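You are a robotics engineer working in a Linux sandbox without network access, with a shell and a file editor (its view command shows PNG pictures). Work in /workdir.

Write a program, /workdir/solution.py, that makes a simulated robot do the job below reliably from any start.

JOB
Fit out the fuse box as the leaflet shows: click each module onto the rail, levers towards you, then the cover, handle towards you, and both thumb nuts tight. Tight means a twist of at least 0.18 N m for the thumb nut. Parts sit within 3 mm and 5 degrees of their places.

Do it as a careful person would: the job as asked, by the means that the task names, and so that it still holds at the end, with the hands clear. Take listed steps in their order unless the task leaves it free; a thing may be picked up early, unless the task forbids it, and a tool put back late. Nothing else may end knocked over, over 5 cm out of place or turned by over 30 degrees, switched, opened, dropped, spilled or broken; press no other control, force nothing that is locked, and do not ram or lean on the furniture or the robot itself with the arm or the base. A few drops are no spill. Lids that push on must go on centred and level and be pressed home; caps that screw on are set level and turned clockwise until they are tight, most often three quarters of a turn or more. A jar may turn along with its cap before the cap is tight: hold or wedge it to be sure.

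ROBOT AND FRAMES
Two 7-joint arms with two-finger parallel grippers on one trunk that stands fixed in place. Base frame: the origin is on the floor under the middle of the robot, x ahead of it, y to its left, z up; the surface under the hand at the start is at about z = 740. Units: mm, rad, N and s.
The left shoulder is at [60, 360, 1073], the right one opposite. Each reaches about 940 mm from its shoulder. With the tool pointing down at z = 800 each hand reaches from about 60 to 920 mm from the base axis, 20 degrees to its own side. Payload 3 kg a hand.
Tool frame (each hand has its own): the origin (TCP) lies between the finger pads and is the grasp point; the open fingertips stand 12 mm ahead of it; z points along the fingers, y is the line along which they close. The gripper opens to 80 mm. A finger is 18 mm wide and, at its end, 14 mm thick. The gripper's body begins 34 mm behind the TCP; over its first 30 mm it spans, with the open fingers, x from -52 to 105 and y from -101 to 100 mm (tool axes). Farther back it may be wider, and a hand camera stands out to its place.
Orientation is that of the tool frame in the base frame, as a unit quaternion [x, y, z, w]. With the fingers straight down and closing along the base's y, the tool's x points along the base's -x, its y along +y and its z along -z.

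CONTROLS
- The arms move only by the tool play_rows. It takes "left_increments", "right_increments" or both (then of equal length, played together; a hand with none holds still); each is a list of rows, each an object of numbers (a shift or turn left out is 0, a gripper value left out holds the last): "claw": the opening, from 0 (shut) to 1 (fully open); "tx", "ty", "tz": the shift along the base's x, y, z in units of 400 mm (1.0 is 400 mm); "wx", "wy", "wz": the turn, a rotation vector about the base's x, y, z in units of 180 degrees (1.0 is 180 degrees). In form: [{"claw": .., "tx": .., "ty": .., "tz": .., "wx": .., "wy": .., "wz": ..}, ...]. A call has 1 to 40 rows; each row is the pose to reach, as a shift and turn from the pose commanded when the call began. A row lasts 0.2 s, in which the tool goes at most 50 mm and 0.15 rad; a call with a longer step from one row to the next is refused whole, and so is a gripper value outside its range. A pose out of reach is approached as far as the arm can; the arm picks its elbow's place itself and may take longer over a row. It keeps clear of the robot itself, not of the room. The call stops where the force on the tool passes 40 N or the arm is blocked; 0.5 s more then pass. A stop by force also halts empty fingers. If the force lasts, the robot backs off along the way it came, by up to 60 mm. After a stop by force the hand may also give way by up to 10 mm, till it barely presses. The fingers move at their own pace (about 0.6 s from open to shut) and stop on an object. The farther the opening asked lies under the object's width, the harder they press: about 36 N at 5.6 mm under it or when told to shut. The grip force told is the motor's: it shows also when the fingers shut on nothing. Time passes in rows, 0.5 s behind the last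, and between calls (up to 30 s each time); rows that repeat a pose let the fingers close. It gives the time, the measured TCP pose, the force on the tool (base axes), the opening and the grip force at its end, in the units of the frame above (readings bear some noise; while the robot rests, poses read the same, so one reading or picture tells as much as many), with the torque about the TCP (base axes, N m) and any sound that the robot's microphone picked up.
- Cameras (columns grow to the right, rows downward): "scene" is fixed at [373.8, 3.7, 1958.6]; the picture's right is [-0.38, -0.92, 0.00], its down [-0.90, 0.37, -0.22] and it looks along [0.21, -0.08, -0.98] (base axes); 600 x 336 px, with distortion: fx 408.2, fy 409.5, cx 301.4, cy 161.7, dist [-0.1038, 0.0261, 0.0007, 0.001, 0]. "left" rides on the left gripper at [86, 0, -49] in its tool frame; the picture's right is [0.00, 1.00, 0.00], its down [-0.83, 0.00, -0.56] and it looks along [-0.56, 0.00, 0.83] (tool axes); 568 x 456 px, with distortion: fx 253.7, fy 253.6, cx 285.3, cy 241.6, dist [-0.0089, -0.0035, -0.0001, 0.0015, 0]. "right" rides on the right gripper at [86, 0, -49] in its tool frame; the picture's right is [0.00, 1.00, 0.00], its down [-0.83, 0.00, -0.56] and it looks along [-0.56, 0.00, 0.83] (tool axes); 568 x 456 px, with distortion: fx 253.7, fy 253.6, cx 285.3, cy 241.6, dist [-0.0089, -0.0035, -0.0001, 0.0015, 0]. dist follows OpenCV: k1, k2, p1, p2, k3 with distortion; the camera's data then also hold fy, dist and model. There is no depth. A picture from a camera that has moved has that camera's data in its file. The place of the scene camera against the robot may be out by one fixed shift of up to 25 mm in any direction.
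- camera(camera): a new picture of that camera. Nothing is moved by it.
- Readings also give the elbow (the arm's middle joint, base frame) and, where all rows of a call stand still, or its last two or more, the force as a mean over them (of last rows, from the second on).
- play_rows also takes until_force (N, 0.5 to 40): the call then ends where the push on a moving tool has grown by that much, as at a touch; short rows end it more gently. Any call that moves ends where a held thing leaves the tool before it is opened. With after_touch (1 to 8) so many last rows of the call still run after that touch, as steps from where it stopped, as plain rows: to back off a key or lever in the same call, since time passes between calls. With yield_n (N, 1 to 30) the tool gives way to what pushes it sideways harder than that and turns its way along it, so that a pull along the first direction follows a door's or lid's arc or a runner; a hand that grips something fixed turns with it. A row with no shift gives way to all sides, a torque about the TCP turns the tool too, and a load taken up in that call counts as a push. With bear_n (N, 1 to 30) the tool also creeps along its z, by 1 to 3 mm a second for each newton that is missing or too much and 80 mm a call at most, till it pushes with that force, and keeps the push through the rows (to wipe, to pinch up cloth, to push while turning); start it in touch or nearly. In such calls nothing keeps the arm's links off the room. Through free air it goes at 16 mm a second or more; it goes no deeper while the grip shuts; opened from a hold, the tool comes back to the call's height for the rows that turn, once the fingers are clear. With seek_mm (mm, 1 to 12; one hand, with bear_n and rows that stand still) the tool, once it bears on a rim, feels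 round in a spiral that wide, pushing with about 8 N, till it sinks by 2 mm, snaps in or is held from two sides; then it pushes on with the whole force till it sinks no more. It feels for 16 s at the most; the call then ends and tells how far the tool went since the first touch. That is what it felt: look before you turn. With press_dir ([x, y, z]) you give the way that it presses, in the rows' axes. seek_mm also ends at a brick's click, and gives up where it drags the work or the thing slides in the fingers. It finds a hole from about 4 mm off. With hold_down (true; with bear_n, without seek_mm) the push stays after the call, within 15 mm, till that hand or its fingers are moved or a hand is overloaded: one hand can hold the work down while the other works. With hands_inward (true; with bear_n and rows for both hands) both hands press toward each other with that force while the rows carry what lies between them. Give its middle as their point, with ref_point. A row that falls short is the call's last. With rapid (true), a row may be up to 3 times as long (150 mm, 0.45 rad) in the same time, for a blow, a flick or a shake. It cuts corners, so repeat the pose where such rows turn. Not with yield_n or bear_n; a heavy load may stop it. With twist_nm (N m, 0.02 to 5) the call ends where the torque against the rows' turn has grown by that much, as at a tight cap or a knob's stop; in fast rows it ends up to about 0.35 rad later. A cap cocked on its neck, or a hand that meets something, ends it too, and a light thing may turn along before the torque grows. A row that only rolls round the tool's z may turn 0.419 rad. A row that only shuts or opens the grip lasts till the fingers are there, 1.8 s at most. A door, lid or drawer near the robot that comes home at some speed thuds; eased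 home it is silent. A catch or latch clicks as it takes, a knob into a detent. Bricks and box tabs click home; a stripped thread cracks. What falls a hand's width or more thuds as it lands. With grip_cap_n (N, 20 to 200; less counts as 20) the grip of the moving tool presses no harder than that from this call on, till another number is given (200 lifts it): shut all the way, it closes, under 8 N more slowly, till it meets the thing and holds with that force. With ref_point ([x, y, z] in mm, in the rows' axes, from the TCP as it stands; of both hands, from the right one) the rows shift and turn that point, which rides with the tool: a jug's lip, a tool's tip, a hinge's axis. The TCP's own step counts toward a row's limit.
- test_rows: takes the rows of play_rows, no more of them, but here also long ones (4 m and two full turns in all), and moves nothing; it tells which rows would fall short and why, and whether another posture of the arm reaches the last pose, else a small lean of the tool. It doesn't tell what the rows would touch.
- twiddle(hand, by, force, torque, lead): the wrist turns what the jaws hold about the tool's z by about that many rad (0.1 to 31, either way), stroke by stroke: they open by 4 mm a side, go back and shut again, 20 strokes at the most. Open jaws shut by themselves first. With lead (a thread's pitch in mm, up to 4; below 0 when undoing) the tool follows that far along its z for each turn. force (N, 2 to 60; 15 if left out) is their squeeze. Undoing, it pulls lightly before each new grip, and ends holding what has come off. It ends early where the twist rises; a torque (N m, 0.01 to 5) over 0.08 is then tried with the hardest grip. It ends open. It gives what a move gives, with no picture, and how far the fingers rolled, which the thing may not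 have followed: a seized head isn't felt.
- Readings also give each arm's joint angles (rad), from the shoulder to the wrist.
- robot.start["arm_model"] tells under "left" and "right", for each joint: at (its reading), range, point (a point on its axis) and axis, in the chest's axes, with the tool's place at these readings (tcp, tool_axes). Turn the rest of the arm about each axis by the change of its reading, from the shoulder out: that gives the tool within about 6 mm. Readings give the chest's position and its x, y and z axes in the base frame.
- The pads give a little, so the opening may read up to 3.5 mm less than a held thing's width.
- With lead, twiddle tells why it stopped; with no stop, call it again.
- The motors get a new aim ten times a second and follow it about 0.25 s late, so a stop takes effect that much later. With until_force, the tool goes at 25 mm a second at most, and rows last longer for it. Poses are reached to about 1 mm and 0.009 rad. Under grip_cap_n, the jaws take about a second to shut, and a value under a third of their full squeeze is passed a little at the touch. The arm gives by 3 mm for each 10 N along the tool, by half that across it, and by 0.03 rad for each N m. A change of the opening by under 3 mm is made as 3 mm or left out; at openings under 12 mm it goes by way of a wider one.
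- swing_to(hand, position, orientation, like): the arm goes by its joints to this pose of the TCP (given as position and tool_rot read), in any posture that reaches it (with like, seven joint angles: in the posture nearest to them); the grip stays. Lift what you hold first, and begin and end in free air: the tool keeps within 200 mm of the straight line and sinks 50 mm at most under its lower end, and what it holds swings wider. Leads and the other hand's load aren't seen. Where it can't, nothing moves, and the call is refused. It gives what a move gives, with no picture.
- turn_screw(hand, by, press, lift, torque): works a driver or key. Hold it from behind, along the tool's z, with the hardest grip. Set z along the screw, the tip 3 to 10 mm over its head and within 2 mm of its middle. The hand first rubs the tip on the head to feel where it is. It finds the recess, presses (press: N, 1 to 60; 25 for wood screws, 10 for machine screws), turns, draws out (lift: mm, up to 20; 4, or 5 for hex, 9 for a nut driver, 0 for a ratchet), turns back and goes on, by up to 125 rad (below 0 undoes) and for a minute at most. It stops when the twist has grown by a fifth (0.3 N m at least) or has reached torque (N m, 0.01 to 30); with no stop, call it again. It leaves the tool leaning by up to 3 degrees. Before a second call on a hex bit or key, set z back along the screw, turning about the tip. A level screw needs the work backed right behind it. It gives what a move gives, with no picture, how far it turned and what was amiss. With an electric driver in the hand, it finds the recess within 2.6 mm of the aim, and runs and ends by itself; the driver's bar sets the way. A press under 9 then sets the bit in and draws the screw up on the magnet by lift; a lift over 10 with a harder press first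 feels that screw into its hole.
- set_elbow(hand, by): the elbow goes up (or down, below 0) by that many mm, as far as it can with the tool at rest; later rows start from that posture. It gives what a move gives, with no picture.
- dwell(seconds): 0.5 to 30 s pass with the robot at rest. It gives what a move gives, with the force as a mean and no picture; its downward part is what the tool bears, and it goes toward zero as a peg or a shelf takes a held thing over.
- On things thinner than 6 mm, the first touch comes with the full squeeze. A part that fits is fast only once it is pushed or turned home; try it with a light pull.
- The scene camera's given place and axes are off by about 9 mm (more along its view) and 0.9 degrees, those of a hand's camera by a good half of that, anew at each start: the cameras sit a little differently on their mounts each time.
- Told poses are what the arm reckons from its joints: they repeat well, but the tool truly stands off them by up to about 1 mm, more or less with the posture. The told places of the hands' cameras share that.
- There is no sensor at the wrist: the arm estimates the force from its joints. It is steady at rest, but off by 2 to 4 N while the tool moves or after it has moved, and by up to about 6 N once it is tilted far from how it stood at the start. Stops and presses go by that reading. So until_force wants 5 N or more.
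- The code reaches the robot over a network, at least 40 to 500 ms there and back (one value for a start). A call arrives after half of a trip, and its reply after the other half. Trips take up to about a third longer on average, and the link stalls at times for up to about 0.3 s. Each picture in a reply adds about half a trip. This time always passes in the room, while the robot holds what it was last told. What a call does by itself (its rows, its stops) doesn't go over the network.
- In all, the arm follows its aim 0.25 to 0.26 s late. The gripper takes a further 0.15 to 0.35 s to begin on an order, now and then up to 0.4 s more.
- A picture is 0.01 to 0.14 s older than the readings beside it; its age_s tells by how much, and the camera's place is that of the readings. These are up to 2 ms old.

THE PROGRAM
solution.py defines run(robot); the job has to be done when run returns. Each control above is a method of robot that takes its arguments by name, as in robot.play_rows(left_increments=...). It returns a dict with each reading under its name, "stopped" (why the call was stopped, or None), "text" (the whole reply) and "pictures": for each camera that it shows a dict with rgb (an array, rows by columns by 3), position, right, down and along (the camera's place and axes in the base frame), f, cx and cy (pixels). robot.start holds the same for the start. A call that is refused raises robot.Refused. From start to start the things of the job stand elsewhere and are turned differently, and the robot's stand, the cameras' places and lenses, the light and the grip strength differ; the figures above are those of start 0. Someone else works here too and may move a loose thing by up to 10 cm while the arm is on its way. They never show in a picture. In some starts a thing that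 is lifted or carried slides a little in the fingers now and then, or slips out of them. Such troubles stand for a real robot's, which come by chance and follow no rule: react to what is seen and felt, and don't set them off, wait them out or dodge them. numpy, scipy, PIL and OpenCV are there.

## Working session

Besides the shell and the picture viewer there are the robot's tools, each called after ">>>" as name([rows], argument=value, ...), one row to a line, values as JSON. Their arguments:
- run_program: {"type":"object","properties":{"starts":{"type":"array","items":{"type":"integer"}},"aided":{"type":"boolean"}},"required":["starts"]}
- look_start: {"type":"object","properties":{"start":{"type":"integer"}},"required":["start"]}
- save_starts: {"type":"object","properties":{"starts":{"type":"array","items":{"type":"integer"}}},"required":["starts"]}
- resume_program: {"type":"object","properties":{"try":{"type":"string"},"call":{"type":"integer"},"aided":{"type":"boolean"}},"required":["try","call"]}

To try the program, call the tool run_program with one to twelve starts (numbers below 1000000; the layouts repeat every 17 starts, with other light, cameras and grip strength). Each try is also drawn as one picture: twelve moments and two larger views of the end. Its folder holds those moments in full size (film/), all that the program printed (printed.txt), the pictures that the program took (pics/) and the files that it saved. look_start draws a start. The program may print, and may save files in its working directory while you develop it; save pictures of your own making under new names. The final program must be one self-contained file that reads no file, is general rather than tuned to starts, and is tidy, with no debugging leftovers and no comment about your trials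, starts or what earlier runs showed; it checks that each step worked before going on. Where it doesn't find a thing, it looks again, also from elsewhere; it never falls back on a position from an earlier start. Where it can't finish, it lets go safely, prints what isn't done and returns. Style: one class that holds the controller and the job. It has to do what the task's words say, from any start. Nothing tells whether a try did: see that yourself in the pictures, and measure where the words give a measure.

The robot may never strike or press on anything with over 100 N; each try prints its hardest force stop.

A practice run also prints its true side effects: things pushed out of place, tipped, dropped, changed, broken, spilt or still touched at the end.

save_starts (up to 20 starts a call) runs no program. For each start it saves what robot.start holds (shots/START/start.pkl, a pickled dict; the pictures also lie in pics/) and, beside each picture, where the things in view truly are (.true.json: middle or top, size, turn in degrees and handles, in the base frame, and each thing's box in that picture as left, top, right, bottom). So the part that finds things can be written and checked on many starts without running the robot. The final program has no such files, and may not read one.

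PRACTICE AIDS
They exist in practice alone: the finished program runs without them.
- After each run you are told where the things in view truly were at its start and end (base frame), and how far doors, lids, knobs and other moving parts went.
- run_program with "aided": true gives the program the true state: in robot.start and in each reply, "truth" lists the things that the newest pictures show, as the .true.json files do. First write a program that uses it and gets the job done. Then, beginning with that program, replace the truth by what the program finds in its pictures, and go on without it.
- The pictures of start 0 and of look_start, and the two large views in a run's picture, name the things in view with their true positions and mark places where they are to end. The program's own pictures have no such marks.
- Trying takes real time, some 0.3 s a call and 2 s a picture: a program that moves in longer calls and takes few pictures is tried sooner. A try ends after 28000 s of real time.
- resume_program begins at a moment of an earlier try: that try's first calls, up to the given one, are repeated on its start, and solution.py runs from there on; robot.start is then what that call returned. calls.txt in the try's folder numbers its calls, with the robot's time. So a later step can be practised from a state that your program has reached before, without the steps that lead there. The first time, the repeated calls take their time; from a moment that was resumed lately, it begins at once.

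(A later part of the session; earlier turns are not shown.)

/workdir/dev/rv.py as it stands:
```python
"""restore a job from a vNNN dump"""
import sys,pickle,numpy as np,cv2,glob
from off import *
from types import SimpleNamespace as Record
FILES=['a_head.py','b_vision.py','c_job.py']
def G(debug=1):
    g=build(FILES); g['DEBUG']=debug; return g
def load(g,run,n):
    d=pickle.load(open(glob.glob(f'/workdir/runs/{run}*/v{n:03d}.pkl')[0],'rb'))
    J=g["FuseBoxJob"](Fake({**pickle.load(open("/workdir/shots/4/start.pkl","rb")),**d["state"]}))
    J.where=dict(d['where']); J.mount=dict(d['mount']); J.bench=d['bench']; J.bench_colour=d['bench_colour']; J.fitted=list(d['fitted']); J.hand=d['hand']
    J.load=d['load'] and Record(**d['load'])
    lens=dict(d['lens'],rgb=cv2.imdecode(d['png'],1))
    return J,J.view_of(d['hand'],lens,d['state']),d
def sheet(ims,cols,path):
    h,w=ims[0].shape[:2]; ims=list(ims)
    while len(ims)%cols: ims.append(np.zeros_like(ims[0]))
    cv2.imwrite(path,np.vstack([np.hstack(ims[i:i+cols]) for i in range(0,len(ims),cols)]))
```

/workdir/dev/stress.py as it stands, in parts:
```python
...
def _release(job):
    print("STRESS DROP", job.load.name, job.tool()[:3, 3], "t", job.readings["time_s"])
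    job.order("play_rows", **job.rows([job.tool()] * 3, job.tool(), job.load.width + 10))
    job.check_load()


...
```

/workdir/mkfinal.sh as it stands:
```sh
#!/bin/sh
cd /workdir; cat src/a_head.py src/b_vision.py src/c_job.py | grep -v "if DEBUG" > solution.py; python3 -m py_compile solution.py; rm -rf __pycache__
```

>>> run_program(starts=[22,18,20,25,29,31], aided=true)

```text
start 22: the program ran to its end; ended at 1624 s after 828 calls; force stops 4, the hardest at 40 N; side effects: none; picture: runs/026_start22/film.png
truly, at the start (base frame, mm): fuse box case middle [675.0, -170.0, 779.0], turned -90.0 degrees; fuse box cover middle [802.0, -593.0, 755.0], turned -154.0 degrees; red isolator middle [773.0, 122.0, 760.0], turned 15.0 degrees; grey trip switch middle [658.0, 341.0, 766.0], turned 39.0 degrees; black breaker middle [563.0, 143.0, 784.0], turned -77.0 degrees; purple breaker middle [681.0, 147.0, 784.0], turned -77.0 degrees; blue breaker middle [581.0, 61.0, 784.0], turned -77.0 degrees; orange breaker middle [544.0, 225.0, 784.0], turned -77.0 degrees; yellow breaker middle [671.0, 189.0, 784.0], turned -77.0 degrees; green breaker middle [553.0, 184.0, 784.0], turned -77.0 degrees; blank module middle [593.0, 297.0, 752.0], turned 97.0 degrees; thumb nut middle [437.0, -383.0, 748.0], turned 59.0 degrees; thumb nut middle [520.0, -355.0, 748.0], turned 110.0 degrees; breaker holder middle [619.0, 155.0, 752.0], turned -77.0 degrees
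truly, at the end (base frame, mm): fuse box case middle [674.0, -170.0, 779.0], turned -90.0 degrees; fuse box cover middle [675.0, -170.0, 814.0], turned -90.0 degrees; red isolator middle [674.0, -89.0, 797.0], turned -90.0 degrees; grey trip switch middle [674.0, -125.0, 797.0], turned -90.0 degrees; black breaker middle [675.0, -152.0, 797.0], turned -90.0 degrees; purple breaker middle [675.0, -170.0, 797.0], turned -90.0 degrees; blue breaker middle [674.0, -188.0, 797.0], turned -90.0 degrees; orange breaker middle [674.0, -206.0, 797.0], turned -90.0 degrees; yellow breaker middle [674.0, -224.0, 797.0], turned -90.0 degrees; green breaker middle [675.0, -242.0, 797.0], turned -90.0 degrees; blank module middle [674.0, -260.0, 793.0], turned 90.0 degrees; thumb nut middle [674.0, -310.0, 817.0], turned 21.0 degrees; thumb nut middle [674.0, -30.0, 817.0], turned 87.0 degrees
d in row 10 (right hand): the force on the tool changed by as much as was asked; the commanded pose now lies on the row's line, as far along as the tool g
      > r [ 675.4 -309.8  827.3] miss [-0.8  0.1  2.8 -0.1 -0.2 -0.2] F [2.5 1.9 1.5] w 24.7 {'until_force': 8} stopped in row 2 (right hand): the force on the tool changed by as much as was asked; the commanded pose now lies on the row's line, as far along as the tool go
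      > r [ 674.6 -309.7  830.1] miss [ 0.1  0.  -0.1 -0.  -0.  -0. ] F [0.6 1.7 5.5] w 24.7 {'bear_n': 6}
    nut depth [-0.71  0.1   5.71]
    nut depth [-0.71  0.1   5.71]
      > r [ 674.7 -309.8  830. ] miss [ 0.1  0.2 -0.  -0.2  0.1  0.5] F [-1.   0.6  4.4] w 24.7 {'bear_n': 6}
      > r [ 674.8 -309.6  831.4] miss [ 0.   0.  -1.5  0.   0.   0. ] F [0.2 1.  2.8] w 24.7 
      > r [ 675.  -309.8  825.3] miss [0. 0. 0. 0. 0. 0.] F [0.5 1.  0.6] w 40.3 twiddle fingers rolled: 6.999 strokes: 3
      > r [ 674.7 -310.1  826.9] miss [0. 0. 0. 0. 0. 0.] F [0.7 1.  0.9] w 39.1 twiddle fingers rolled: 6.999 strokes: 4
      > r [ 674.4 -309.9  826.1] miss [0. 0. 0. 0. 0. 0.] F [ 1.   1.5 -0.1] w 37.9 twiddle fingers rolled: 6.999 strokes: 4
      > r [ 674.5 -310.   826.2] miss [0. 0. 0. 0. 0. 0.] F [2.  0.4 0.7] w 37.9 twiddle fingers rolled: 6.999 strokes: 4
      > r [ 674.2 -309.7  826. ] miss [0. 0. 0. 0. 0. 0.] F [ 2.   1.4 -0.4] w 37.9 twiddle fingers rolled: 6.999 strokes: 3
      > r [ 674.4 -310.   827.3] miss [0. 0. 0. 0. 0. 0.] F [0.4 0.3 0.7] w 37.9 twiddle fingers rolled: 3.072 strokes: 3 stopped: the twist at the wrist rose to the torque asked for
      > r [ 674.4 -310.   827.2] miss [0. 0. 0. 0. 0. 0.] F [ 2.   2.1 -0.2] w 37.7 twiddle fingers rolled: 0.0 strokes: 2 stopped: the twist at the wrist rose to the torque asked for
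      > r [ 674.4 -310.   827.2] miss [ 0.   0.   0.   0.   0.  -0.2] F [ 2.   2.2 -0.3] w 40.8 
      > r [ 674.4 -310.   880.2] miss [-0.5 -0.1  0.3  0.   0.   0.2] F [1.9 0.9 0. ] w 40.8 
  [v204] right [ 673.9 -310.1  880.5] t 1619.7 cpu 143
    case 0.69 234 [ 674.37 -170.32  740.73] -0.02
    seated second nut 0.89 [-0.15  0.8   0.03 -0.08 -0.05  0.  ]
[1620 s] Fitted: second nut.
      > r [ 673.9 -310.1  920. ] miss [ 0.3 -0.2 -0.1  0.   0.  -0.2] F [1.5 1.8 0.4] w 79.7 
      > r [ 400. -560. 1050.] miss [-0.2 -0.6  0.3  0.1 -0.2  0. ] F [1.1 1.2 1.3] w 79.7 swing [-0.53 -0.45 -0.    2.58  0.    1.   -0.53] got [-0.52 -0.45 -0.02  2.58 -0.01  1.   -0.53] 
[1624 s] The fuse box is fitted out.

start 18: the program ran to its end; ended at 1260 s after 815 calls; force stops 3, the hardest at 40 N; side effects: none; picture: runs/026_start18/film.png
truly, at the start (base frame, mm): fuse box case middle [710.0, 7.0, 779.0], turned -90.0 degrees; fuse box cover middle [814.0, -428.0, 755.0], turned -127.0 degrees; red isolator middle [768.0, 247.0, 784.0], turned -90.0 degrees; grey trip switch middle [902.0, 449.0, 758.0], turned 169.0 degrees; black breaker middle [652.0, 322.0, 784.0], turned -90.0 degrees; purple breaker middle [768.0, 300.0, 784.0], turned -90.0 degrees; blue breaker middle [652.0, 238.0, 784.0], turned -90.0 degrees; orange breaker middle [652.0, 406.0, 784.0], turned -90.0 degrees; yellow breaker middle [768.0, 344.0, 784.0], turned -90.0 degrees; green breaker middle [652.0, 364.0, 784.0], turned -90.0 degrees; blank module middle [497.0, 254.0, 749.0], turned 97.0 degrees; thumb nut middle [504.0, -208.0, 748.0], turned 54.0 degrees; thumb nut middle [617.0, -236.0, 748.0], turned 18.0 degrees; breaker holder middle [710.0, 322.0,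 752.0], turned -90.0 degrees
truly, at the end (base frame, mm): fuse box case middle [710.0, 7.0, 779.0], turned -90.0 degrees; fuse box cover middle [814.0, -428.0, 755.0], turned -127.0 degrees; red isolator middle [710.0, 88.0, 798.0], turned -90.0 degrees; grey trip switch middle [710.0, 52.0, 797.0], turned -90.0 degrees; black breaker middle [711.0, 25.0, 797.0], turned -90.0 degrees; purple breaker middle [710.0, 7.0, 797.0], turned -90.0 degrees; blue breaker middle [710.0, -11.0, 797.0], turned -90.0 degrees; orange breaker middle [711.0, -29.0, 797.0], turned -90.0 degrees; yellow breaker middle [860.0, -73.0, 749.0], turned 81.0 degrees; green breaker middle [710.0, -65.0, 797.0], turned -90.0 degrees; blank module middle [710.0, -83.0, 793.0], turned -90.0 degrees; thumb nut middle [504.0, -208.0, 748.0], turned 54.0 degrees; thumb nut middle [617.0, -236.0, 748.0], turned 18.0 degrees
480. -520. 1000.] miss [ 0.7  0.2 -0.4  0.1 -0.  -0.1] F [-1.2  1.4 -1.4] w 79.8 swing [-0.34 -0.11 -0.    2.37 -0.07  1.05 -0.31] got [-0.34 -0.11 -0.    2.37 -0.07  1.05 -0.3 ] 
  [v218] right [ 480.7 -519.8  999.6] t 1236.4 cpu 197
      > r [ 730. -500. 1000.] miss [ 0.4  0.4 -0.3 -0.1  0.2  0.1] F [-0.5 -0.1 -2.9] w 79.8 swing [-0.2   0.53  0.    1.48 -0.02  1.22 -0.19] got [-0.2   0.54 -0.    1.47 -0.02  1.22 -0.19] 
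  [v219] right [ 730.4 -499.6  999.7] t 1238.8 cpu 197
      > r [ 720. -200. 1000.] miss [ 0.2  1.  -0.8 -0.3  0.2  0. ] F [-1.2  1.  -1.5] w 79.8 swing [ 0.23  0.52 -0.    1.51  0.02  1.2   0.22] got [0.23 0.52 0.   1.5  0.02 1.21 0.23] 
  [v220] right [ 720.2 -199.   999.2] t 1240.5 cpu 197
      > r [ 620. -140.  980.] miss [ 0.1 -0.1 -0.3  0.1  0.3 -0.1] F [ 1.   0.1 -1.1] w 79.8 swing [ 0.48  0.25 -0.15  2.    0.27  0.89  1.56] got [ 0.42  0.25 -0.09  2.    0.26  0.89  1.57] 
  [v221] right [ 620.1 -140.1  979.7] t 1243.2 cpu 197
      > r [ 480. -160. 1000.] miss [ 0.2 -0.5  0.3 -0.1  0.1 -0.1] F [ 0.2  0.8 -0.7] w 79.8 swing [ 0.41 -0.02 -0.    2.25  0.11  1.16  0.35] got [ 0.4  -0.02  0.01  2.25  0.11  1.16  0.35] 
  [v222] right [ 480.2 -160.5 1000.3] t 1245.8 cpu 197
      > r [ 620. -170.  980.] miss [-0.8  0.1 -0.8  0.   0.1  0.2] F [-1.7  2.4 -1.9] w 79.8 swing [ 0.37  0.26 -0.    1.96 -0.19  0.99 -1.09] got [ 0.32  0.26  0.05  1.96 -0.21  0.99 -1.08] 
  [v223] right [ 619.2 -169.9  979.2] t 1248.7 cpu 197
      > r [ 620. -480.  980.] miss [ 0.1 -0.2 -0.3  0.1 -0.1  0.2] F [-1.3  1.8 -2. ] w 79.8 swing [-0.21  0.18  0.    2.09 -0.    0.88 -1.78] got [-0.2   0.18 -0.02  2.09  0.01  0.87 -1.79] 
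  [v224] right [ 620.1 -480.2  979.7] t 1250.8 cpu 197
    found assembly 0.82 0.36 [710.6   7.  740. ] [-0. -0.  1.] 0 of 1
    found leaflet 0.87 0.32 [906.8  12.4 740. ] [-0.5   0.    0.87] 2 of 1
    found cover 0.92 0.91 [ 814.9 -428.1  740.3] [0. 0. 1.] -37 of 1
    found holder 0.78 0.85 [710.3 322.1 739.4] [0. 0. 1.] 0 of 1
    found first nut 0.98 0.77 [ 617.4 -236.7  739.9] [-0. -0.  1.] 179 of 1
    found second nut 0.98 0.81 [ 504.5 -208.2  739.9] [ 0. -0.  1.] 155 of 1
    found yellow 0.87 0.83 [ 854.1 -110.1  748.5] [-0.  1.  0.] 170 of 1
[1251 s] No success with: yellow.
      > r [ 400. -560. 1050.] miss [ 0.  -0.3  0.4  0.   0.  -0.3] F [ 0.5  0.  -3.7] w 79.8 swing [-0.53 -0.44 -0.    2.58 -0.    1.   -0.53] got [-0.52 -0.45 -0.02  2.58 -0.01  1.   -0.52] 
[1260 s] Not fitted: yellow, cover, first nut, second nut.

start 20: the program ran to its end; ended at 2317 s after 1075 calls; force stops 7, the hardest at 40 N; side effects: none; picture: runs/026_start20/film.png
truly, at the start (base frame, mm): fuse box case middle [745.0, -99.0, 779.0], turned -90.0 degrees; fuse box cover middle [808.0, -471.0, 755.0], turned -91.0 degrees; red isolator middle [798.0, 146.0, 784.0], turned -88.0 degrees; grey trip switch middle [569.0, 389.0, 758.0], turned 94.0 degrees; black breaker middle [680.0, 217.0, 784.0], turned -88.0 degrees; purple breaker middle [797.0, 199.0, 784.0], turned -88.0 degrees; blue breaker middle [683.0, 133.0, 784.0], turned -88.0 degrees; orange breaker middle [678.0, 301.0, 784.0], turned -88.0 degrees; yellow breaker middle [795.0, 243.0, 784.0], turned -88.0 degrees; green breaker middle [679.0, 259.0, 784.0], turned -88.0 degrees; blank module middle [503.0, 19.0, 749.0], turned 106.0 degrees; thumb nut middle [524.0,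 -338.0, 748.0], turned 1.0 degrees; thumb nut middle [593.0, -372.0, 748.0], turned -45.0 degrees; breaker holder middle [738.0, 219.0, 752.0], turned -88.0 degrees
truly, at the end (base frame, mm): fuse box case middle [744.0, -99.0, 779.0], turned -90.0 degrees; fuse box cover middle [744.0, -100.0, 814.0], turned -90.0 degrees; red isolator middle [745.0, -19.0, 797.0], turned -90.0 degrees; grey trip switch middle [744.0, -55.0, 797.0], turned -90.0 degrees; black breaker middle [745.0, -81.0, 797.0], turned -90.0 degrees; purple breaker middle [744.0, -99.0, 797.0], turned -90.0 degrees; blue breaker middle [744.0, -117.0, 797.0], turned -90.0 degrees; orange breaker middle [744.0, -135.0, 797.0], turned -90.0 degrees; yellow breaker middle [744.0, -153.0, 797.0], turned -90.0 degrees; green breaker middle [744.0, -171.0, 797.0], turned -90.0 degrees; blank module middle [744.0, -190.0, 794.0], turned -90.0 degrees; thumb nut middle [744.0, -239.0, 817.0], turned -120.0 degrees; thumb nut middle [745.0, 41.0, 817.0], turned 96.0 degrees
18, 23, 9, -8, -16, -15, -15, -8, -11] [ 0.07  0.06  0.14  0.01 -0.97 -0.  ]
    case 0.57 116 [ 744.91 -100.33  740.21] -0.17
      > r [ 744.7 -240.7  826.4] miss [-0.1  0.1  3.3 -0.1 -0.   0.1] F [-2.7 -0.4  5. ] w 24.9 {'until_force': 8}
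      > r [ 744.6 -240.6  829.7] miss [0.1 0.1 0.  0.  0.  0. ] F [-2.7 -0.4  5. ] w 24.9 {'bear_n': 6}
    nut depth [0.03 0.25 6.32]
    nut depth [0.03 0.25 6.32]
      > r [ 744.4 -240.5  829.7] miss [-0.6 -0.1 -0.1 -0.1 -0.1  0.3] F [-6.8 -1.1  6.1] w 24.9 {'bear_n': 6}
      > r [ 743.8 -240.6  831.9] miss [ 0.   0.  -2.3  0.   0.   0. ] F [-5.1 -0.8  2.7] w 24.9 
      > r [ 744.2 -238.3  825. ] miss [0. 0. 0. 0. 0. 0.] F [-0.9 -1.2 -1.6] w 39.5 twiddle fingers rolled: 6.999 strokes: 4
      > r [ 743.7 -239.4  826.5] miss [0. 0. 0. 0. 0. 0.] F [-1.  -1.1 -0.3] w 39.0 twiddle fingers rolled: 6.999 strokes: 4
      > r [ 744.2 -239.6  826.4] miss [0. 0. 0. 0. 0. 0.] F [-1.7 -0.3 -1.1] w 38.8 twiddle fingers rolled: 6.999 strokes: 4
      > r [ 743.9 -239.8  826. ] miss [0. 0. 0. 0. 0. 0.] F [-1.4 -1.6 -1.2] w 38.4 twiddle fingers rolled: 6.999 strokes: 3
      > r [ 743.3 -239.6  825.7] miss [0. 0. 0. 0. 0. 0.] F [-1.3  0.  -1.1] w 38.2 twiddle fingers rolled: 6.999 strokes: 4
      > r [ 743.9 -239.5  827.5] miss [0. 0. 0. 0. 0. 0.] F [-0.5  0.5 -1.4] w 37.4 twiddle fingers rolled: 2.601 strokes: 3 stopped: the twist at the wrist rose to the torque asked for
      > r [ 743.5 -239.2  827.5] miss [0. 0. 0. 0. 0. 0.] F [-0.5 -0.6 -1.6] w 37.8 twiddle fingers rolled: 2.478 strokes: 5 stopped: the twist at the wrist rose to the torque asked for
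      > r [ 743.5 -239.2  827.5] miss [0. 0. 0. 0. 0. 0.] F [-0.3 -0.6 -1.6] w 40.9 
      > r [ 743.6 -239.4  880.5] miss [-0.3  0.2 -0.2  0.   0.   0. ] F [-0.9  0.2 -1.6] w 40.9 
  [v267] right [ 743.3 -239.2  880.3] t 2312.0 cpu 187
    case 0.7 190 [ 744.75 -100.3   740.03] -0.21
    seated second nut 0.88 [-0.44  0.7   0.17 -0.06 -0.12 -0.  ]
[2312 s] No success with: second nut.
== second nut 2312.0
[2312 s] No success with: second nut.
== second nut 2312.0
[2312 s] No success with: second nut.
== second nut 2312.0
[2312 s] No success with: second nut.
      > r [ 743.3 -239.2  920. ] miss [-0.2 -0.6 -0.2  0.   0.   0. ] F [ 0.1 -2.  -2.2] w 80.0 
      > r [ 400. -560. 1050.] miss [ 0.5  0.  -0.1  0.  -0.1  0. ] F [-0.6 -1.4 -1. ] w 80.0 swing [-0.53 -0.45 -0.    2.58 -0.    1.   -0.53] got [-0.52 -0.44 -0.01  2.58 -0.    1.   -0.53] 
[2317 s] Not fitted: second nut.

start 25: the program ran to its end; ended at 1558 s after 765 calls; force stops 3, the hardest at 40 N; side effects: none; picture: runs/026_start25/film.png
truly, at the start (base frame, mm): fuse box case middle [675.0, -170.0, 779.0], turned -90.0 degrees; fuse box cover middle [816.0, -602.0, 755.0], turned -103.0 degrees; red isolator middle [818.0, 41.0, 761.0], turned -49.0 degrees; grey trip switch middle [855.0, 326.0, 758.0], turned 125.0 degrees; black breaker middle [617.0, 145.0, 784.0], turned -90.0 degrees; purple breaker middle [733.0, 124.0, 784.0], turned -90.0 degrees; blue breaker middle [617.0, 61.0, 784.0], turned -90.0 degrees; orange breaker middle [616.0, 229.0, 784.0], turned -90.0 degrees; yellow breaker middle [733.0, 168.0, 784.0], turned -90.0 degrees; green breaker middle [617.0, 187.0, 784.0], turned -90.0 degrees; blank module middle [542.0, 294.0, 749.0], turned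 167.0 degrees; thumb nut middle [477.0, -307.0, 748.0], turned 137.0 degrees; thumb nut middle [397.0, -325.0, 748.0], turned -113.0 degrees; breaker holder middle [675.0, 146.0, 752.0], turned -90.0 degrees
truly, at the end (base frame, mm): fuse box case middle [674.0, -170.0, 779.0], turned -90.0 degrees; fuse box cover middle [674.0, -169.0, 814.0], turned -90.0 degrees; red isolator middle [674.0, -88.0, 797.0], turned -90.0 degrees; grey trip switch middle [674.0, -125.0, 797.0], turned -90.0 degrees; black breaker middle [674.0, -152.0, 797.0], turned -90.0 degrees; purple breaker middle [674.0, -170.0, 797.0], turned -90.0 degrees; blue breaker middle [674.0, -188.0, 797.0], turned -90.0 degrees; orange breaker middle [674.0, -206.0, 797.0], turned -90.0 degrees; yellow breaker middle [674.0, -224.0, 797.0], turned -90.0 degrees; green breaker middle [674.0, -242.0, 797.0], turned -90.0 degrees; blank module middle [674.0, -260.0, 793.0], turned -90.0 degrees; thumb nut middle [674.0, -310.0, 817.0], turned 66.0 degrees; thumb nut middle [674.0, -30.0, 817.0], turned 157.0 degrees
70.02  740.88] 0.01
      > r [ 674.3 -309.9  827.4] miss [-0.2  0.3  2.6 -0.1  0.2 -0.1] F [ 1.  -0.2  0.1] w 24.5 {'until_force': 8} stopped in row 10 (right hand): the force on the tool changed by as much as was asked; the commanded pose now lies on the row's line, as far along as the tool g
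      > r [ 674.3 -309.9  827.4] miss [-0.3  0.3  2.6 -0.  -0.   0.3] F [-2.5 -0.7  6.6] w 24.5 {'until_force': 8}
      > r [ 674.  -309.6  830. ] miss [ 0.   0.   0.  -0.   0.   0.1] F [-2.4 -0.4  6.5] w 24.5 {'bear_n': 6}
    nut depth [-0.33  0.33  5.61]
    nut depth [-0.33  0.33  5.61]
      > r [ 673.9 -309.8  830. ] miss [ 0.2  0.3 -0.1  0.1 -0.6 -0.1] F [-3.  -0.6  7.1] w 24.5 {'bear_n': 6}
      > r [ 674.1 -309.5  832.7] miss [ 0.1  0.  -2.8  0.1  0.4 -0.1] F [-2.1  0.   0.3] w 24.5 
      > r [ 673.9 -310.   827.4] miss [0. 0. 0. 0. 0. 0.] F [ 0.  -0.1 -1.5] w 38.9 twiddle fingers rolled: 6.999 strokes: 3
      > r [ 674.1 -310.   827.1] miss [0. 0. 0. 0. 0. 0.] F [ 0.3 -0.8 -0.3] w 37.8 twiddle fingers rolled: 6.999 strokes: 4
      > r [ 673.9 -309.9  827.3] miss [0. 0. 0. 0. 0. 0.] F [ 0.4 -1.4 -0.1] w 37.8 twiddle fingers rolled: 6.999 strokes: 4
      > r [ 673.7 -309.4  826.9] miss [0. 0. 0. 0. 0. 0.] F [-0.1  0.  -0.3] w 37.8 twiddle fingers rolled: 6.999 strokes: 4
      > r [ 674.  -309.9  827.6] miss [0. 0. 0. 0. 0. 0.] F [-0.7  0.4  0.3] w 37.6 twiddle fingers rolled: 6.999 strokes: 3
      > r [ 674.1 -309.9  827.2] miss [0. 0. 0. 0. 0. 0.] F [ 0.5 -1.3 -0.5] w 37.8 twiddle fingers rolled: 3.072 strokes: 3 stopped: the twist at the wrist rose to the torque asked for
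      > r [ 674.3 -310.2  828.1] miss [0. 0. 0. 0. 0. 0.] F [ 0.8 -0.7 -1.3] w 37.6 twiddle fingers rolled: 0.035 strokes: 2 stopped: the twist at the wrist rose to the torque asked for
      > r [ 674.3 -310.2  828.1] miss [0. 0. 0. 0. 0. 0.] F [ 0.8 -0.8 -1.4] w 40.7 
      > r [ 674.3 -310.2  881.1] miss [-0.6 -0.2  0.4 -0.1  0.  -0. ] F [ 0.5 -0.5 -1.2] w 40.7 
  [v176] right [ 673.7 -310.4  881.5] t 1553.0 cpu 135
    case 0.68 183 [ 674.3  -170.    740.29] -0.12
    seated second nut 0.86 [-0.13  0.27  0.15  0.03 -0.06 -0.  ]
[1553 s] Fitted: second nut.
      > r [ 673.7 -310.4  920. ] miss [ 0.2  0.2 -0.1  0.1 -0.   0. ] F [ 0.5 -0.5  0.1] w 79.7 
      > r [ 400. -560. 1050.] miss [ 0.2  0.1  0.2  0.  -0.3  0. ] F [ 0.4 -0.1 -1. ] w 79.7 swing [-0.53 -0.45 -0.    2.58 -0.    1.   -0.53] got [-0.52 -0.45 -0.01  2.59 -0.    1.   -0.53] 
[1558 s] The fuse box is fitted out.

start 29: the program ran to its end; ended at 1921 s after 998 calls; force stops 1, the hardest at 40 N; side effects: fb rcd was dropped, not set down; fb utility was dropped, not set down; fb sockets was dropped, not set down; fb boiler was dropped, not set down; picture: runs/026_start29/film.png
truly, at the start (base frame, mm): fuse box case middle [710.0, -205.0, 779.0], turned -90.0 degrees; fuse box cover middle [742.0, -609.0, 755.0], turned 36.0 degrees; red isolator middle [857.0, 48.0, 761.0], turned 25.0 degrees; grey trip switch middle [909.0, 186.0, 758.0], turned 165.0 degrees; black breaker middle [659.0, 144.0, 784.0], turned -93.0 degrees; purple breaker middle [774.0, 115.0, 784.0], turned -93.0 degrees; blue breaker middle [654.0, 60.0, 784.0], turned -93.0 degrees; orange breaker middle [664.0, 227.0, 784.0], turned -93.0 degrees; yellow breaker middle [776.0, 159.0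, 784.0], turned -93.0 degrees; green breaker middle [661.0, 186.0, 784.0], turned -93.0 degrees; blank module middle [477.0, -19.0, 749.0], turned -122.0 degrees; thumb nut middle [596.0, -430.0, 748.0], turned -112.0 degrees; thumb nut middle [506.0, -331.0, 748.0], turned -76.0 degrees; breaker holder middle [717.0, 140.0, 752.0], turned -93.0 degrees; leaflet middle [1004.0, -205.0, 873.0], turned -90.0 degrees
truly, at the end (base frame, mm): fuse box case middle [709.0, -205.0, 779.0], turned -90.0 degrees; fuse box cover middle [710.0, -204.0, 814.0], turned -90.0 degrees; red isolator middle [709.0, -124.0, 797.0], turned -90.0 degrees; grey trip switch middle [709.0, -160.0, 797.0], turned -90.0 degrees; black breaker middle [710.0, -187.0, 797.0], turned -90.0 degrees; purple breaker middle [710.0, -205.0, 797.0], turned -90.0 degrees; blue breaker middle [710.0, -223.0, 797.0], turned -90.0 degrees; orange breaker middle [709.0, -241.0, 797.0], turned -90.0 degrees; yellow breaker middle [710.0, -259.0, 797.0], turned -90.0 degrees; green breaker middle [710.0, -277.0, 797.0], turned -90.0 degrees; blank module middle [710.0, -295.0, 793.0], turned 90.0 degrees; thumb nut middle [709.0, -65.0, 817.0], turned -66.0 degrees; thumb nut middle [710.0, -345.0, 817.0], turned 67.0 degrees
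 row 11 (right hand): the force on the tool changed by as much as was asked; the commanded pose now lies on the row's line, as far along as the tool g
      > r [ 710.6 -344.5  825.5] miss [-0.5 -0.5  3.7  0.2 -0.2  0.3] F [ 3.9 -0.4  1.4] w 25.1 {'until_force': 8} stopped in row 2 (right hand): the force on the tool changed by as much as was asked; the commanded pose now lies on the row's line, as far along as the tool go
      > r [ 710.1 -345.   829.2] miss [ 0.   0.  -0.1  0.   0.   0. ] F [ 2.2 -0.5  5.3] w 25.1 {'bear_n': 6}
    nut depth [-0.54 -0.46  6.55]
    nut depth [-0.54 -0.46  6.55]
      > r [ 709.9 -344.9  829.1] miss [ 0.1 -0.1 -0.1 -0.  -0.1  0. ] F [0.6 0.4 6.2] w 25.1 {'bear_n': 6}
      > r [ 710.  -345.   831.4] miss [ 0.   0.  -2.4  0.   0.   0. ] F [2.7 0.2 2.7] w 25.1 
      > r [ 709.5 -344.7  825.7] miss [0. 0. 0. 0. 0. 0.] F [1.5 0.6 2.7] w 39.3 twiddle fingers rolled: 6.999 strokes: 4
      > r [ 710.  -344.6  826. ] miss [0. 0. 0. 0. 0. 0.] F [1.7 0.5 1.2] w 39.3 twiddle fingers rolled: 6.999 strokes: 4
      > r [ 710.1 -344.8  826.1] miss [0. 0. 0. 0. 0. 0.] F [ 1.9 -0.2  2. ] w 39.3 twiddle fingers rolled: 6.999 strokes: 4
      > r [ 709.6 -344.5  826.3] miss [0. 0. 0. 0. 0. 0.] F [2.2 0.6 2.5] w 39.3 twiddle fingers rolled: 6.999 strokes: 4
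      > r [ 709.5 -344.8  825.5] miss [0. 0. 0. 0. 0. 0.] F [ 2.  -1.6  0.4] w 39.3 twiddle fingers rolled: 6.999 strokes: 3
      > r [ 709.4 -344.5  826.3] miss [0. 0. 0. 0. 0. 0.] F [ 1.9 -0.5  2.1] w 39.8 twiddle fingers rolled: 3.211 strokes: 4 stopped: the twist at the wrist rose to the torque asked for
      > r [ 709.9 -344.   827.3] miss [0. 0. 0. 0. 0. 0.] F [2.3 0.3 1.8] w 37.7 twiddle fingers rolled: 0.017 strokes: 2 stopped: the twist at the wrist rose to the torque asked for
      > r [ 709.9 -344.   827.3] miss [ 0.  -0.1  0.   0.   0.   0. ] F [2.3 0.3 1.9] w 40.7 
      > r [ 709.9 -344.1  880.3] miss [0.  0.1 0.1 0.  0.  0. ] F [ 2.2 -0.4  1.9] w 40.7 
  [v249] right [ 709.9 -344.   880.4] t 1917.0 cpu 168
    case 0.95 236 [ 709.02 -204.09  740.09] 0.14
    seated second nut 0.87 [-0.13 -0.15  0.46  0.09 -0.05 -0.  ]
[1917 s] Fitted: second nut.
      > r [ 709.9 -344.   920. ] miss [-0.3  0.1 -0.2  0.   0.   0. ] F [ 1.8 -0.2  1.8] w 79.7 
      > r [ 400. -560. 1050.] miss [-0.5 -0.5 -0.1  0.2 -0.1  0. ] F [ 2.2 -0.9  1.6] w 79.7 swing [-0.53 -0.45 -0.    2.58  0.    1.   -0.53] got [-0.52 -0.45 -0.02  2.58 -0.    1.   -0.53] 
[1921 s] The fuse box is fitted out.

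start 31: the program ran to its end; ended at 2207 s after 1363 calls; force stops 1, the hardest at 40 N; side effects: none; picture: runs/026_start31/film.png
truly, at the start (base frame, mm): fuse box case middle [781.0, -64.0, 779.0], turned -90.0 degrees; fuse box cover middle [876.0, -510.0, 755.0], turned -168.0 degrees; red isolator middle [599.0, 138.0, 758.0], turned 173.0 degrees; grey trip switch middle [839.0, 326.0, 784.0], turned -90.0 degrees; black breaker middle [723.0, 251.0, 784.0], turned -90.0 degrees; purple breaker middle [839.0, 229.0, 784.0], turned -90.0 degrees; blue breaker middle [723.0, 167.0, 784.0], turned -90.0 degrees; orange breaker middle [723.0, 335.0, 784.0], turned -90.0 degrees; yellow breaker middle [839.0, 273.0, 784.0], turned -90.0 degrees; green breaker middle [723.0, 293.0, 784.0], turned -90.0 degrees; blank module middle [842.0, 453.0, 749.0], turned -127.0 degrees; thumb nut middle [700.0, -346.0, 748.0], turned -91.0 degrees; thumb nut middle [533.0, -341.0, 748.0], turned -92.0 degrees; breaker holder middle [781.0, 251.0, 752.0], turned -90.0 degrees
truly, at the end (base frame, mm): fuse box case middle [781.0, -64.0, 779.0], turned -90.0 degrees; fuse box cover middle [876.0, -510.0, 755.0], turned -168.0 degrees; red isolator middle [599.0, 138.0, 758.0], turned 173.0 degrees; grey trip switch middle [839.0, 326.0, 784.0], turned -90.0 degrees; black breaker middle [781.0, -46.0, 797.0], turned -90.0 degrees; purple breaker middle [781.0, -64.0, 797.0], turned -90.0 degrees; blue breaker middle [781.0, -82.0, 797.0], turned -90.0 degrees; orange breaker middle [793.0, -158.0, 774.0], turned -106.0 degrees; yellow breaker middle [572.0, -40.0, 749.0], turned -100.0 degrees; green breaker middle [723.0, 293.0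, 784.0], turned -90.0 degrees; blank module middle [842.0, 453.0, 749.0], turned -127.0 degrees; thumb nut middle [700.0, -346.0, 748.0], turned -91.0 degrees; thumb nut middle [533.0, -341.0, 748.0], turned -92.0 degrees
[ 0.5 -1.3  0.7  0.1  0.2 -0.2] F [-3.2  0.6  2.1] w 57.7 swing [ 0.59  0.47  0.    1.82  0.    0.85 -0.98] got [ 0.58  0.47  0.01  1.81  0.    0.86 -0.98] 
  [v403] right [600.4  -1.5 920.7] t 2192.2 cpu 324
    found yellow 0.91 0.41 [600.    0.1 740. ] [-0.  0.  1.] 0 of 1
      > r [600.    0.1 846. ] miss [-0.4  1.1 -0.5 -0.1 -0.4 -0.1] F [-1.8  1.4  1.7] w 57.7 
  [v404] right [599.6   1.2 845.5] t 2193.8 cpu 324
    found yellow 0.97 0.39 [600.1   0.8 740. ] [-0. -0.  1.] 0 of 1
      > r [600.1   0.9 801. ] miss [-0.3 -0.1  0.5  0.   0.2  0.3] F [-1.8 -0.3  4. ] w 57.7 {'until_force': 8}
      > r [599.8   0.8 801.5] miss [-0.1  0.   0.1  0.   0.   0. ] F [-1.6  0.1  3.7] w 44.6 
      > r [599.7   0.8 831.6] miss [ 0.3  0.  -1.1 -0.   0.2  0. ] F [-1.2  0.   0. ] w 44.6 
      > r [600.    0.8 920. ] miss [ 0.2  0.5 -5.   0.1 -0.1 -0. ] F [-2.   0.4  1.1] w 0.0  stopped in row 3 (right hand): the held thing left the tool; the commanded pose is now the measured one
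[2202 s] Setback: the yellow has slipped out.
      > r [600.4   1.2 955. ] miss [-0.4 -0.3  0.1  0.   0.   0. ] F [-1.  -0.1  0.9] w 0.0 
[2203 s] No success with: yellow.
== green 2203.2
[2203 s] No success with: green.
== green 2203.2
[2203 s] No success with: green.
== blank 2203.2
[2203 s] No success with: blank.
== blank 2203.2
[2203 s] No success with: blank.
== grey 2203.2
[2203 s] No success with: grey.
== grey 2203.2
[2203 s] No success with: grey.
== red 2203.2
[2203 s] No success with: red.
== red 2203.2
[2203 s] No success with: red.
== orange 2203.2
[2203 s] No success with: orange.
== orange 2203.2
[2203 s] No success with: orange.
== yellow 2203.2
[2203 s] No success with: yellow.
== yellow 2203.2
[2203 s] No success with: yellow.
== green 2203.2
[2203 s] No success with: green.
== green 2203.2
[2203 s] No success with: green.
== blank 2203.2
[2203 s] No success with: blank.
== blank 2203.2
[2203 s] No success with: blank.
== grey 2203.2
[2203 s] No success with: grey.
== grey 2203.2
[2203 s] No success with: grey.
== red 2203.2
[2203 s] No success with: red.
== red 2203.2
[2203 s] No success with: red.
      > r [600.    0.9 955.1] miss [ 0.1 -0.1  0.1  0.   0.   0. ] F [-1.1 -0.1  1. ] w 79.4 
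      > r [ 400. -560. 1050.] miss [-0.1 -0.5  0.3  0.  -0.3 -0.1] F [0.3 0.6 1.4] w 79.4 swing [-0.53 -0.45 -0.    2.58 -0.    1.   -0.53] got [-0.52 -0.45 -0.01  2.59 -0.01  1.   -0.53] 
[2207 s] Not fitted: orange, yellow, green, blank, grey, red, cover, first nut, second nut.
```

```bash
cd /workdir; ./mkfinal.sh; for s in 22 18 20 25 29 31; do echo "=== $s"; grep -E "STRESS|Setback|Fitted|No success|drag|Not fitted" runs/026_start$s/printed.txt | cut -c1-130 | sed 's/np.str_//g' | awk '!(/No success/ && n++>3)' | sed -e 's/STRESS DROP/DROP/; s/Setback: the//' | grep -v "STRESS PLAN" | tr '\n' ';' | sed 's/  */ /g'; echo; done
```

```text
=== 22
DROP black [562.3 141.9 856.3] t 88.2;[90 s] black has slipped out.;[183 s] Fitted: black.;[255 s] Fitted: purple.;DROP blue [580.4 58.2 886.6] t 269.2;[271 s] blue has slipped out.;[366 s] Fitted: blue.;DROP orange [544.7 221.8 886.6] t 379.6;[381 s] orange has slipped out.;[471 s] Fitted: orange.;DROP yellow [670.3 188.9 910.3] t 490.2;[492 s] yellow has slipped out.;[610 s] Fitted: yellow.;[647 s] Fitted: green.;DROP blank [ 567.4 -163.8 924.9] t 792.4;[794 s] blank has slipped out.;[951 s] Fitted: blank.;[985 s] Fitted: grey.;[1055 s] Fitted: red.;[1090 s] Fitted: cover.;[1327 s] Fitted: first nut.;DROP second nut [ 436.2 -383. 890.2] t 1341.2;[1343 s] second nut has slipped out.;[1620 s] Fitted: second nut.;
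=== 18
DROP black [713.4 130.1 923. ] t 88.1;[90 s] black has slipped out.; drag black left [718. 98.19 794.25] lean 0.0 (array(624.31), array(44.38), np.float64(66.697346330693)) [[-20.0, 0.0]];[275 s] Fitted: black.;DROP purple [737.5 74.4 920.6] t 295.3;[298 s] purple has slipped out.;[425 s] Fitted: purple.;[465 s] Fitted: blue.;DROP orange [731.4 199.4 924.8] t 481.1;[483 s] orange has slipped out.;[595 s] Fitted: orange.;DROP yellow [737.9 11.2 919.7] t 609.3;[611 s] yellow has slipped out.;[652 s] No success with: yellow.;[702 s] No success with: yellow.;[793 s] Fitted: green.;DROP blank [502.2 65.9 882.9] t 814.2;[816 s] blank has slipped out.;[964 s] Fitted: blank.; drag grey left [892.67 451.6 789.95] lean 30.000000000000018 (array(677.46), array(19.72), np.float64(-103.90898668750401)) [[-;DROP grey [658.8 28.2 923.5] t 1064.9;[1066 s] grey has slipped out.;[1182 s] Fitted: grey.;[1212 s] Fitted: red.;[1212 s] No success with: yellow.;[1251 s] No success with: yellow.;[1260 s] Not fitted: yellow, cover, first nut, second nut.;
=== 20
[96 s] black has slipped out.;[235 s] Fitted: black.;[325 s] Fitted: purple.;DROP blue [700. 90.3 919.6] t 341.5;[343 s] blue has slipped out.;[488 s] Fitted: blue.;DROP orange [678.1 300.2 855.4] t 509.9;[512 s] orange has slipped out.;[653 s] Fitted: orange.;DROP yellow [595.7 -60.4 919.9] t 679.9;[682 s] yellow has slipped out.;[868 s] Fitted: yellow.;DROP green [679.5 258. 851.7] t 889.8;[892 s] green has slipped out.;[1060 s] Fitted: green.;DROP blank [ 637.3 -164.4 927.8] t 1113.3;[1115 s] blank has slipped out.;[1278 s] Fitted: blank.;[1300 s] grey has slipped out.;DROP grey [527.5 43.4 920. ] t 1385.8;[1388 s] grey has slipped out.;[1536 s] Fitted: grey.;[1584 s] Fitted: red.;[1626 s] Fitted: cover.;DROP first nut [ 585.9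 -182.4 920.1] t 1645.2;[1647 s] first nut has slipped out.;[1953 s] Fitted: first nut.;DROP second nut [ 608.1 -309.8 928.3] t 1978.7;[1980 s] second nut has slipped out.;[2312 s] No success with: second nut.;[2312 s] No success with: second nut.;[2312 s] No success with: second nut.;[2312 s] No success with: second nut.;[2317 s] Not fitted: second nut.;
=== 25
[112 s] Fitted: black.;[186 s] Fitted: purple.;[218 s] Fitted: blue.;DROP orange [616.1 225.5 893.3] t 230.9;[232 s] orange has slipped out.;[357 s] Fitted: orange.;DROP yellow [674.6 83.8 920.9] t 377.5;[379 s] yellow has slipped out.;[465 s] Fitted: yellow.;[501 s] Fitted: green.;DROP blank [520. 29.1 923.3] t 523.0;[525 s] blank has slipped out.;[672 s] Fitted: blank.;[782 s] Fitted: grey.;DROP red [603. -95.5 913.2] t 807.5;[809 s] red has slipped out.;[920 s] Fitted: red.;[955 s] Fitted: cover.;DROP first nut [ 600.8 -145.5 920.7] t 977.5;[979 s] first nut has slipped out.;[1316 s] Fitted: first nut.;[1553 s] Fitted: second nut.;
=== 29
[107 s] Fitted: black.;DROP purple [773.1 115.8 912.4] t 125.1;[127 s] purple has slipped out.;[253 s] Fitted: purple.;DROP blue [694.1 -60. 920.7] t 268.5;[270 s] blue has slipped out.;[419 s] Fitted: blue.;DROP orange [632. 6.7 921.1] t 439.1;[441 s] orange has slipped out.;[529 s] Fitted: orange.;DROP yellow [746.9 87.9 919.2] t 550.5;[552 s] yellow has slipped out.;[669 s] Fitted: yellow.;[743 s] Fitted: green.;[816 s] Fitted: blank.; drag grey left [898.69 189.28 789.86] lean 29.999999999999993 (array(694.05), array(23.12), np.float64(-111.25387525319033)) [[0;DROP grey [475.4 -73.3 937.7] t 888.7;[890 s] grey has slipped out.;[1035 s] Fitted: grey.; drag red left [861.02 39.38 792.49] lean 45.00000000000001 (array(688.33), array(16.14), np.float64(-48.65812170692857)) [[20.0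; drag red left [866.64 124.72 789.66] lean 45.0 (array(669.45), array(16.54), np.float64(123.28904031726012)) [[20.0, 20.0], [20.;DROP red [852. 297.3 865.3] t 1141.9;[1144 s] red has slipped out.;[1268 s] Fitted: red.;[1298 s] Fitted: cover.;DROP first nut [ 596.5 -429.9 894.8] t 1313.5;[1315 s] first nut has slipped out.;[1597 s] Fitted: first nut.;DROP second nut [ 505.4 -331.1 842.5] t 1610.2;[1612 s] second nut has slipped out.;[1917 s] Fitted: second nut.;
=== 31
DROP black [640.6 57.5 919.4] t 78.0;[80 s] black has slipped out.;[170 s] Fitted: black.;DROP purple [838.1 230.4 898.7] t 190.6;[192 s] purple has slipped out.;[320 s] Fitted: purple.;DROP blue [723.1 167.4 912.8] t 338.9;[340 s] blue has slipped out.;[461 s] Fitted: blue.;[479 s] orange has slipped out.;DROP orange [769.3 -93. 920.2] t 579.8;[581 s] orange has slipped out.;[624 s] No success with: orange.;[679 s] No success with: orange.;[812 s] yellow doesn't click in.;[929 s] yellow doesn't click in.;[1048 s] yellow doesn't click in.;[1170 s] yellow doesn't click in.;[1290 s] yellow doesn't click in.;[1409 s] yellow doesn't click in.;[1527 s] yellow doesn't click in.;[1647 s] yellow doesn't click in.;[1649 s] No success with: yellow.;[1765 s] yellow doesn't click in.;[1883 s] yellow doesn't click in.;[2002 s] yellow doesn't click in.;[2115 s] yellow doesn't click in.;[2202 s] yellow has slipped out.;[2203 s] No success with: yellow.;[2207 s] Not fitted: orange, yellow, green, blank, grey, red, cover, first nut, second nut.;
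```

```bash
cd /workdir/dev; export OMP_NUM_THREADS=1 OPENBLAS_NUM_THREADS=1; grep -nE "^\[652|^\[702|\[v1[01][0-9]\]|found yellow" ../runs/026_start18/printed.txt | head -40 | cut -c1-150; echo; grep -nE "^\[624|^\[679|\[v1[012][0-9]\]|found orange" ../runs/026_start31/printed.txt | head -40 | cut -c1-150
```

```text
50:    found yellow 0.8 0.22 [768.7 343.7 746.5] [0.01 0.   1.  ] 0 of 3
117:    found yellow 0.87 0.25 [768.8 343.8 746.7] [0. 0. 1.] 0 of 1
131:    found yellow 0.86 0.25 [768.8 343.8 746.7] [0.01 0.   1.  ] 0 of 1
323:    found yellow 0.89 0.32 [768.7 344.  747. ] [0.01 0.   1.  ] 0 of 1
336:    found yellow 0.9 0.32 [768.7 344.  747. ] [0.01 0.   1.  ] 0 of 1
517:    found yellow 0.92 0.26 [768.5 343.7 747.5] [0.01 0.   1.  ] 0 of 1
607:    found yellow 0.89 0.17 [768.6 347.1 746.5] [-0.    0.07  1.  ] -1 of 1
610:    found yellow 0.92 0.17 [768.6 343.7 746.7] [ 0. -0.  1.] 0 of 1
624:  [v100] left [479.3 400.5 999.8] t 616.4 cpu 126
626:  [v101] left [ 740.1  380.1 1000.2] t 618.9 cpu 126
628:  [v102] left [ 720.5  118.6 1000.2] t 620.5 cpu 126
630:  [v103] left [619.9  60.2 980.6] t 623.2 cpu 126
632:  [v104] left [ 480.    79.7 1000.6] t 625.7 cpu 126
634:  [v105] left [620.3 100.  980. ] t 628.7 cpu 127
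636:  [v106] left [620.9 398.9 980.3] t 631.2 cpu 127
639:  [v107] right [ 481.1 -520.   999.3] t 635.8 cpu 127
641:  [v108] right [ 729.7 -499.6  999.5] t 638.4 cpu 127
643:  [v109] right [ 720.  -201.   999.7] t 640.8 cpu 127
645:  [v110] right [ 619.9 -140.1  979.3] t 644.3 cpu 127
647:  [v111] right [ 479.7 -160.2 1000.3] t 646.8 cpu 127
649:  [v112] right [ 620.4 -169.9  980.4] t 649.7 cpu 127
651:  [v113] right [ 620.4 -480.2  980. ] t 651.6 cpu 127
662:    found yellow 0.86 0.83 [ 854.1 -110.1  748.5] [-0.  1. -0.] 170 of 3
663:[652 s] No success with: yellow.
666:  [v114] right [ 480.4 -520.2 1000.8] t 664.2 cpu 137
668:  [v115] right [ 730.4 -499.4  999.9] t 666.7 cpu 137
670:  [v116] right [ 720.3 -201.1  999.7] t 669.2 cpu 137
672:  [v117] right [ 619.8 -140.3  980. ] t 672.7 cpu 137
674:  [v118] right [ 480.2 -159.8  999.7] t 675.3 cpu 137
676:  [v119] right [ 620.4 -170.   979.9] t 678.2 cpu 137
704:    found yellow 0.86 0.84 [ 854.2 -110.2  748.5] [-0.  1.  0.] 170 of 1
705:[702 s] No success with: yellow.
746:    found yellow 0.87 0.83 [ 853.9 -110.1  748.5] [-0.  1. -0.] 170 of 1
856:    found yellow 0.86 0.83 [ 854.  -110.1  748.5] [-0.  1. -0.] 169 of 1
1102:    found yellow 0.87 0.83 [ 854.1 -110.2  748.5] [-0.  1. -0.] 170 of 1
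1258:    found yellow 0.87 0.83 [ 854.1 -110.1  748.5] [-0.  1.  0.] 170 of 1

50:    found orange 0.84 0.27 [722.9 335.8 747. ] [0. 0. 1.] 0 of 1
121:    found orange 0.93 0.32 [722.8 335.6 746.7] [0. 0. 1.] 0 of 1
227:    found orange 0.94 0.29 [723.  335.6 746.5] [0. 0. 1.] 0 of 1
366:    found orange 0.92 0.33 [723.  335.7 746.3] [0. 0. 1.] 0 of 1
459:    found orange 0.97 0.31 [723.5 335.  747.1] [ 0. -0.  1.] 0 of 1
462:    found orange 0.96 0.17 [723.  334.8 746.9] [-0.   -0.01  1.  ] 0 of 1
510:    found orange 0.92 0.31 [723.  335.7 746.5] [0. 0. 1.] 1 of 2
519:  [v100] left [722.6 335.3 919.4] t 535.7 cpu 82
520:    found orange 0.96 0.34 [723.2 335.2 746.6] [ 0. -0.  1.] 1 of 1
522:  [v101] left [723.  335.1 853.6] t 537.2 cpu 82
523:    found orange 0.92 0.21 [722.7 334.8 746.7] [-0. -0.  1.] 1 of 1
535:  [v102] left [600.1  -0.5 841.2] t 549.8 cpu 83
548:  [v103] right [600.4  -3.9 919.9] t 567.8 cpu 84
549:    found orange 0.94 0.39 [599.6   1.5 740. ] [-0.  0.  1.] 0 of 1
551:  [v104] right [599.1  -1.2 846. ] t 569.3 cpu 84
552:    found orange 0.9 0.34 [599.4   1.5 740. ] [ 0. -0.  1.] 0 of 1
566:  [v105] right [ 479.3 -520.1 1000.4] t 586.9 cpu 84
568:  [v106] right [ 730.4 -500.   999.9] t 589.5 cpu 84
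570:  [v107] right [ 720.4 -201.5  998.9] t 591.9 cpu 84
572:  [v108] right [ 619.8 -140.2  980.6] t 595.4 cpu 85
574:  [v109] right [ 480.4 -160.1 1000.1] t 598.0 cpu 85
576:  [v110] right [ 619.9 -170.3  980. ] t 600.9 cpu 85
578:  [v111] right [ 619.4 -480.5  980.3] t 602.8 cpu 85
581:  [v112] left [ 479.6  399.3 1000. ] t 606.9 cpu 85
583:  [v113] left [ 740.7  379.3 1000.2] t 609.4 cpu 85
585:  [v114] left [ 720.3  121.7 1000.1] t 611.7 cpu 85
587:  [v115] left [620.2  60.1 979.1] t 615.2 cpu 85
589:  [v116] left [480.4  80.6 999.8] t 617.8 cpu 85
591:  [v117] left [620.2 100.  978.9] t 620.9 cpu 85
593:  [v118] left [620.5 398.5 980.1] t 623.5 cpu 85
616:    found orange 0.94 0.46 [ 780.2 -132.   778.7] [0.18 0.97 0.17] 45 of 3
617:[624 s] No success with: orange.
620:  [v119] left [480.  399.9 999.9] t 646.6 cpu 104
622:  [v120] left [ 740.6  380.3 1000. ] t 649.1 cpu 104
624:  [v121] left [720.5 119.7 999.5] t 650.6 cpu 104
626:  [v122] left [619.8  60.5 980.2] t 653.4 cpu 105
628:  [v123] left [480.1  80.6 999.7] t 655.9 cpu 105
630:  [v124] left [619.8 100.4 979.6] t 658.9 cpu 105
632:  [v125] left [620.2 400.9 979.9] t 660.7 cpu 105
635:  [v126] right [ 480.5 -520.  1000.1] t 664.5 cpu 105
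```

```bash
cd /workdir/dev; export OMP_NUM_THREADS=1 OPENBLAS_NUM_THREADS=1; cat > s1.py <<'EOF'
from rv import *
g=G(0)
ims=[]
for run,ns in (('026_start18',(109,112)),('026_start31',(107,110))):
    for n in ns:
        J,v,d=load(g,run,n); ims.append(cv2.resize(v.lens['rgb'][...,::-1].copy(),None,fx=1.3,fy=1.3,interpolation=cv2.INTER_CUBIC))
sheet(ims,2,'/tmp/a.png')
EOF
python3 s1.py
```

```text
(no output)
```

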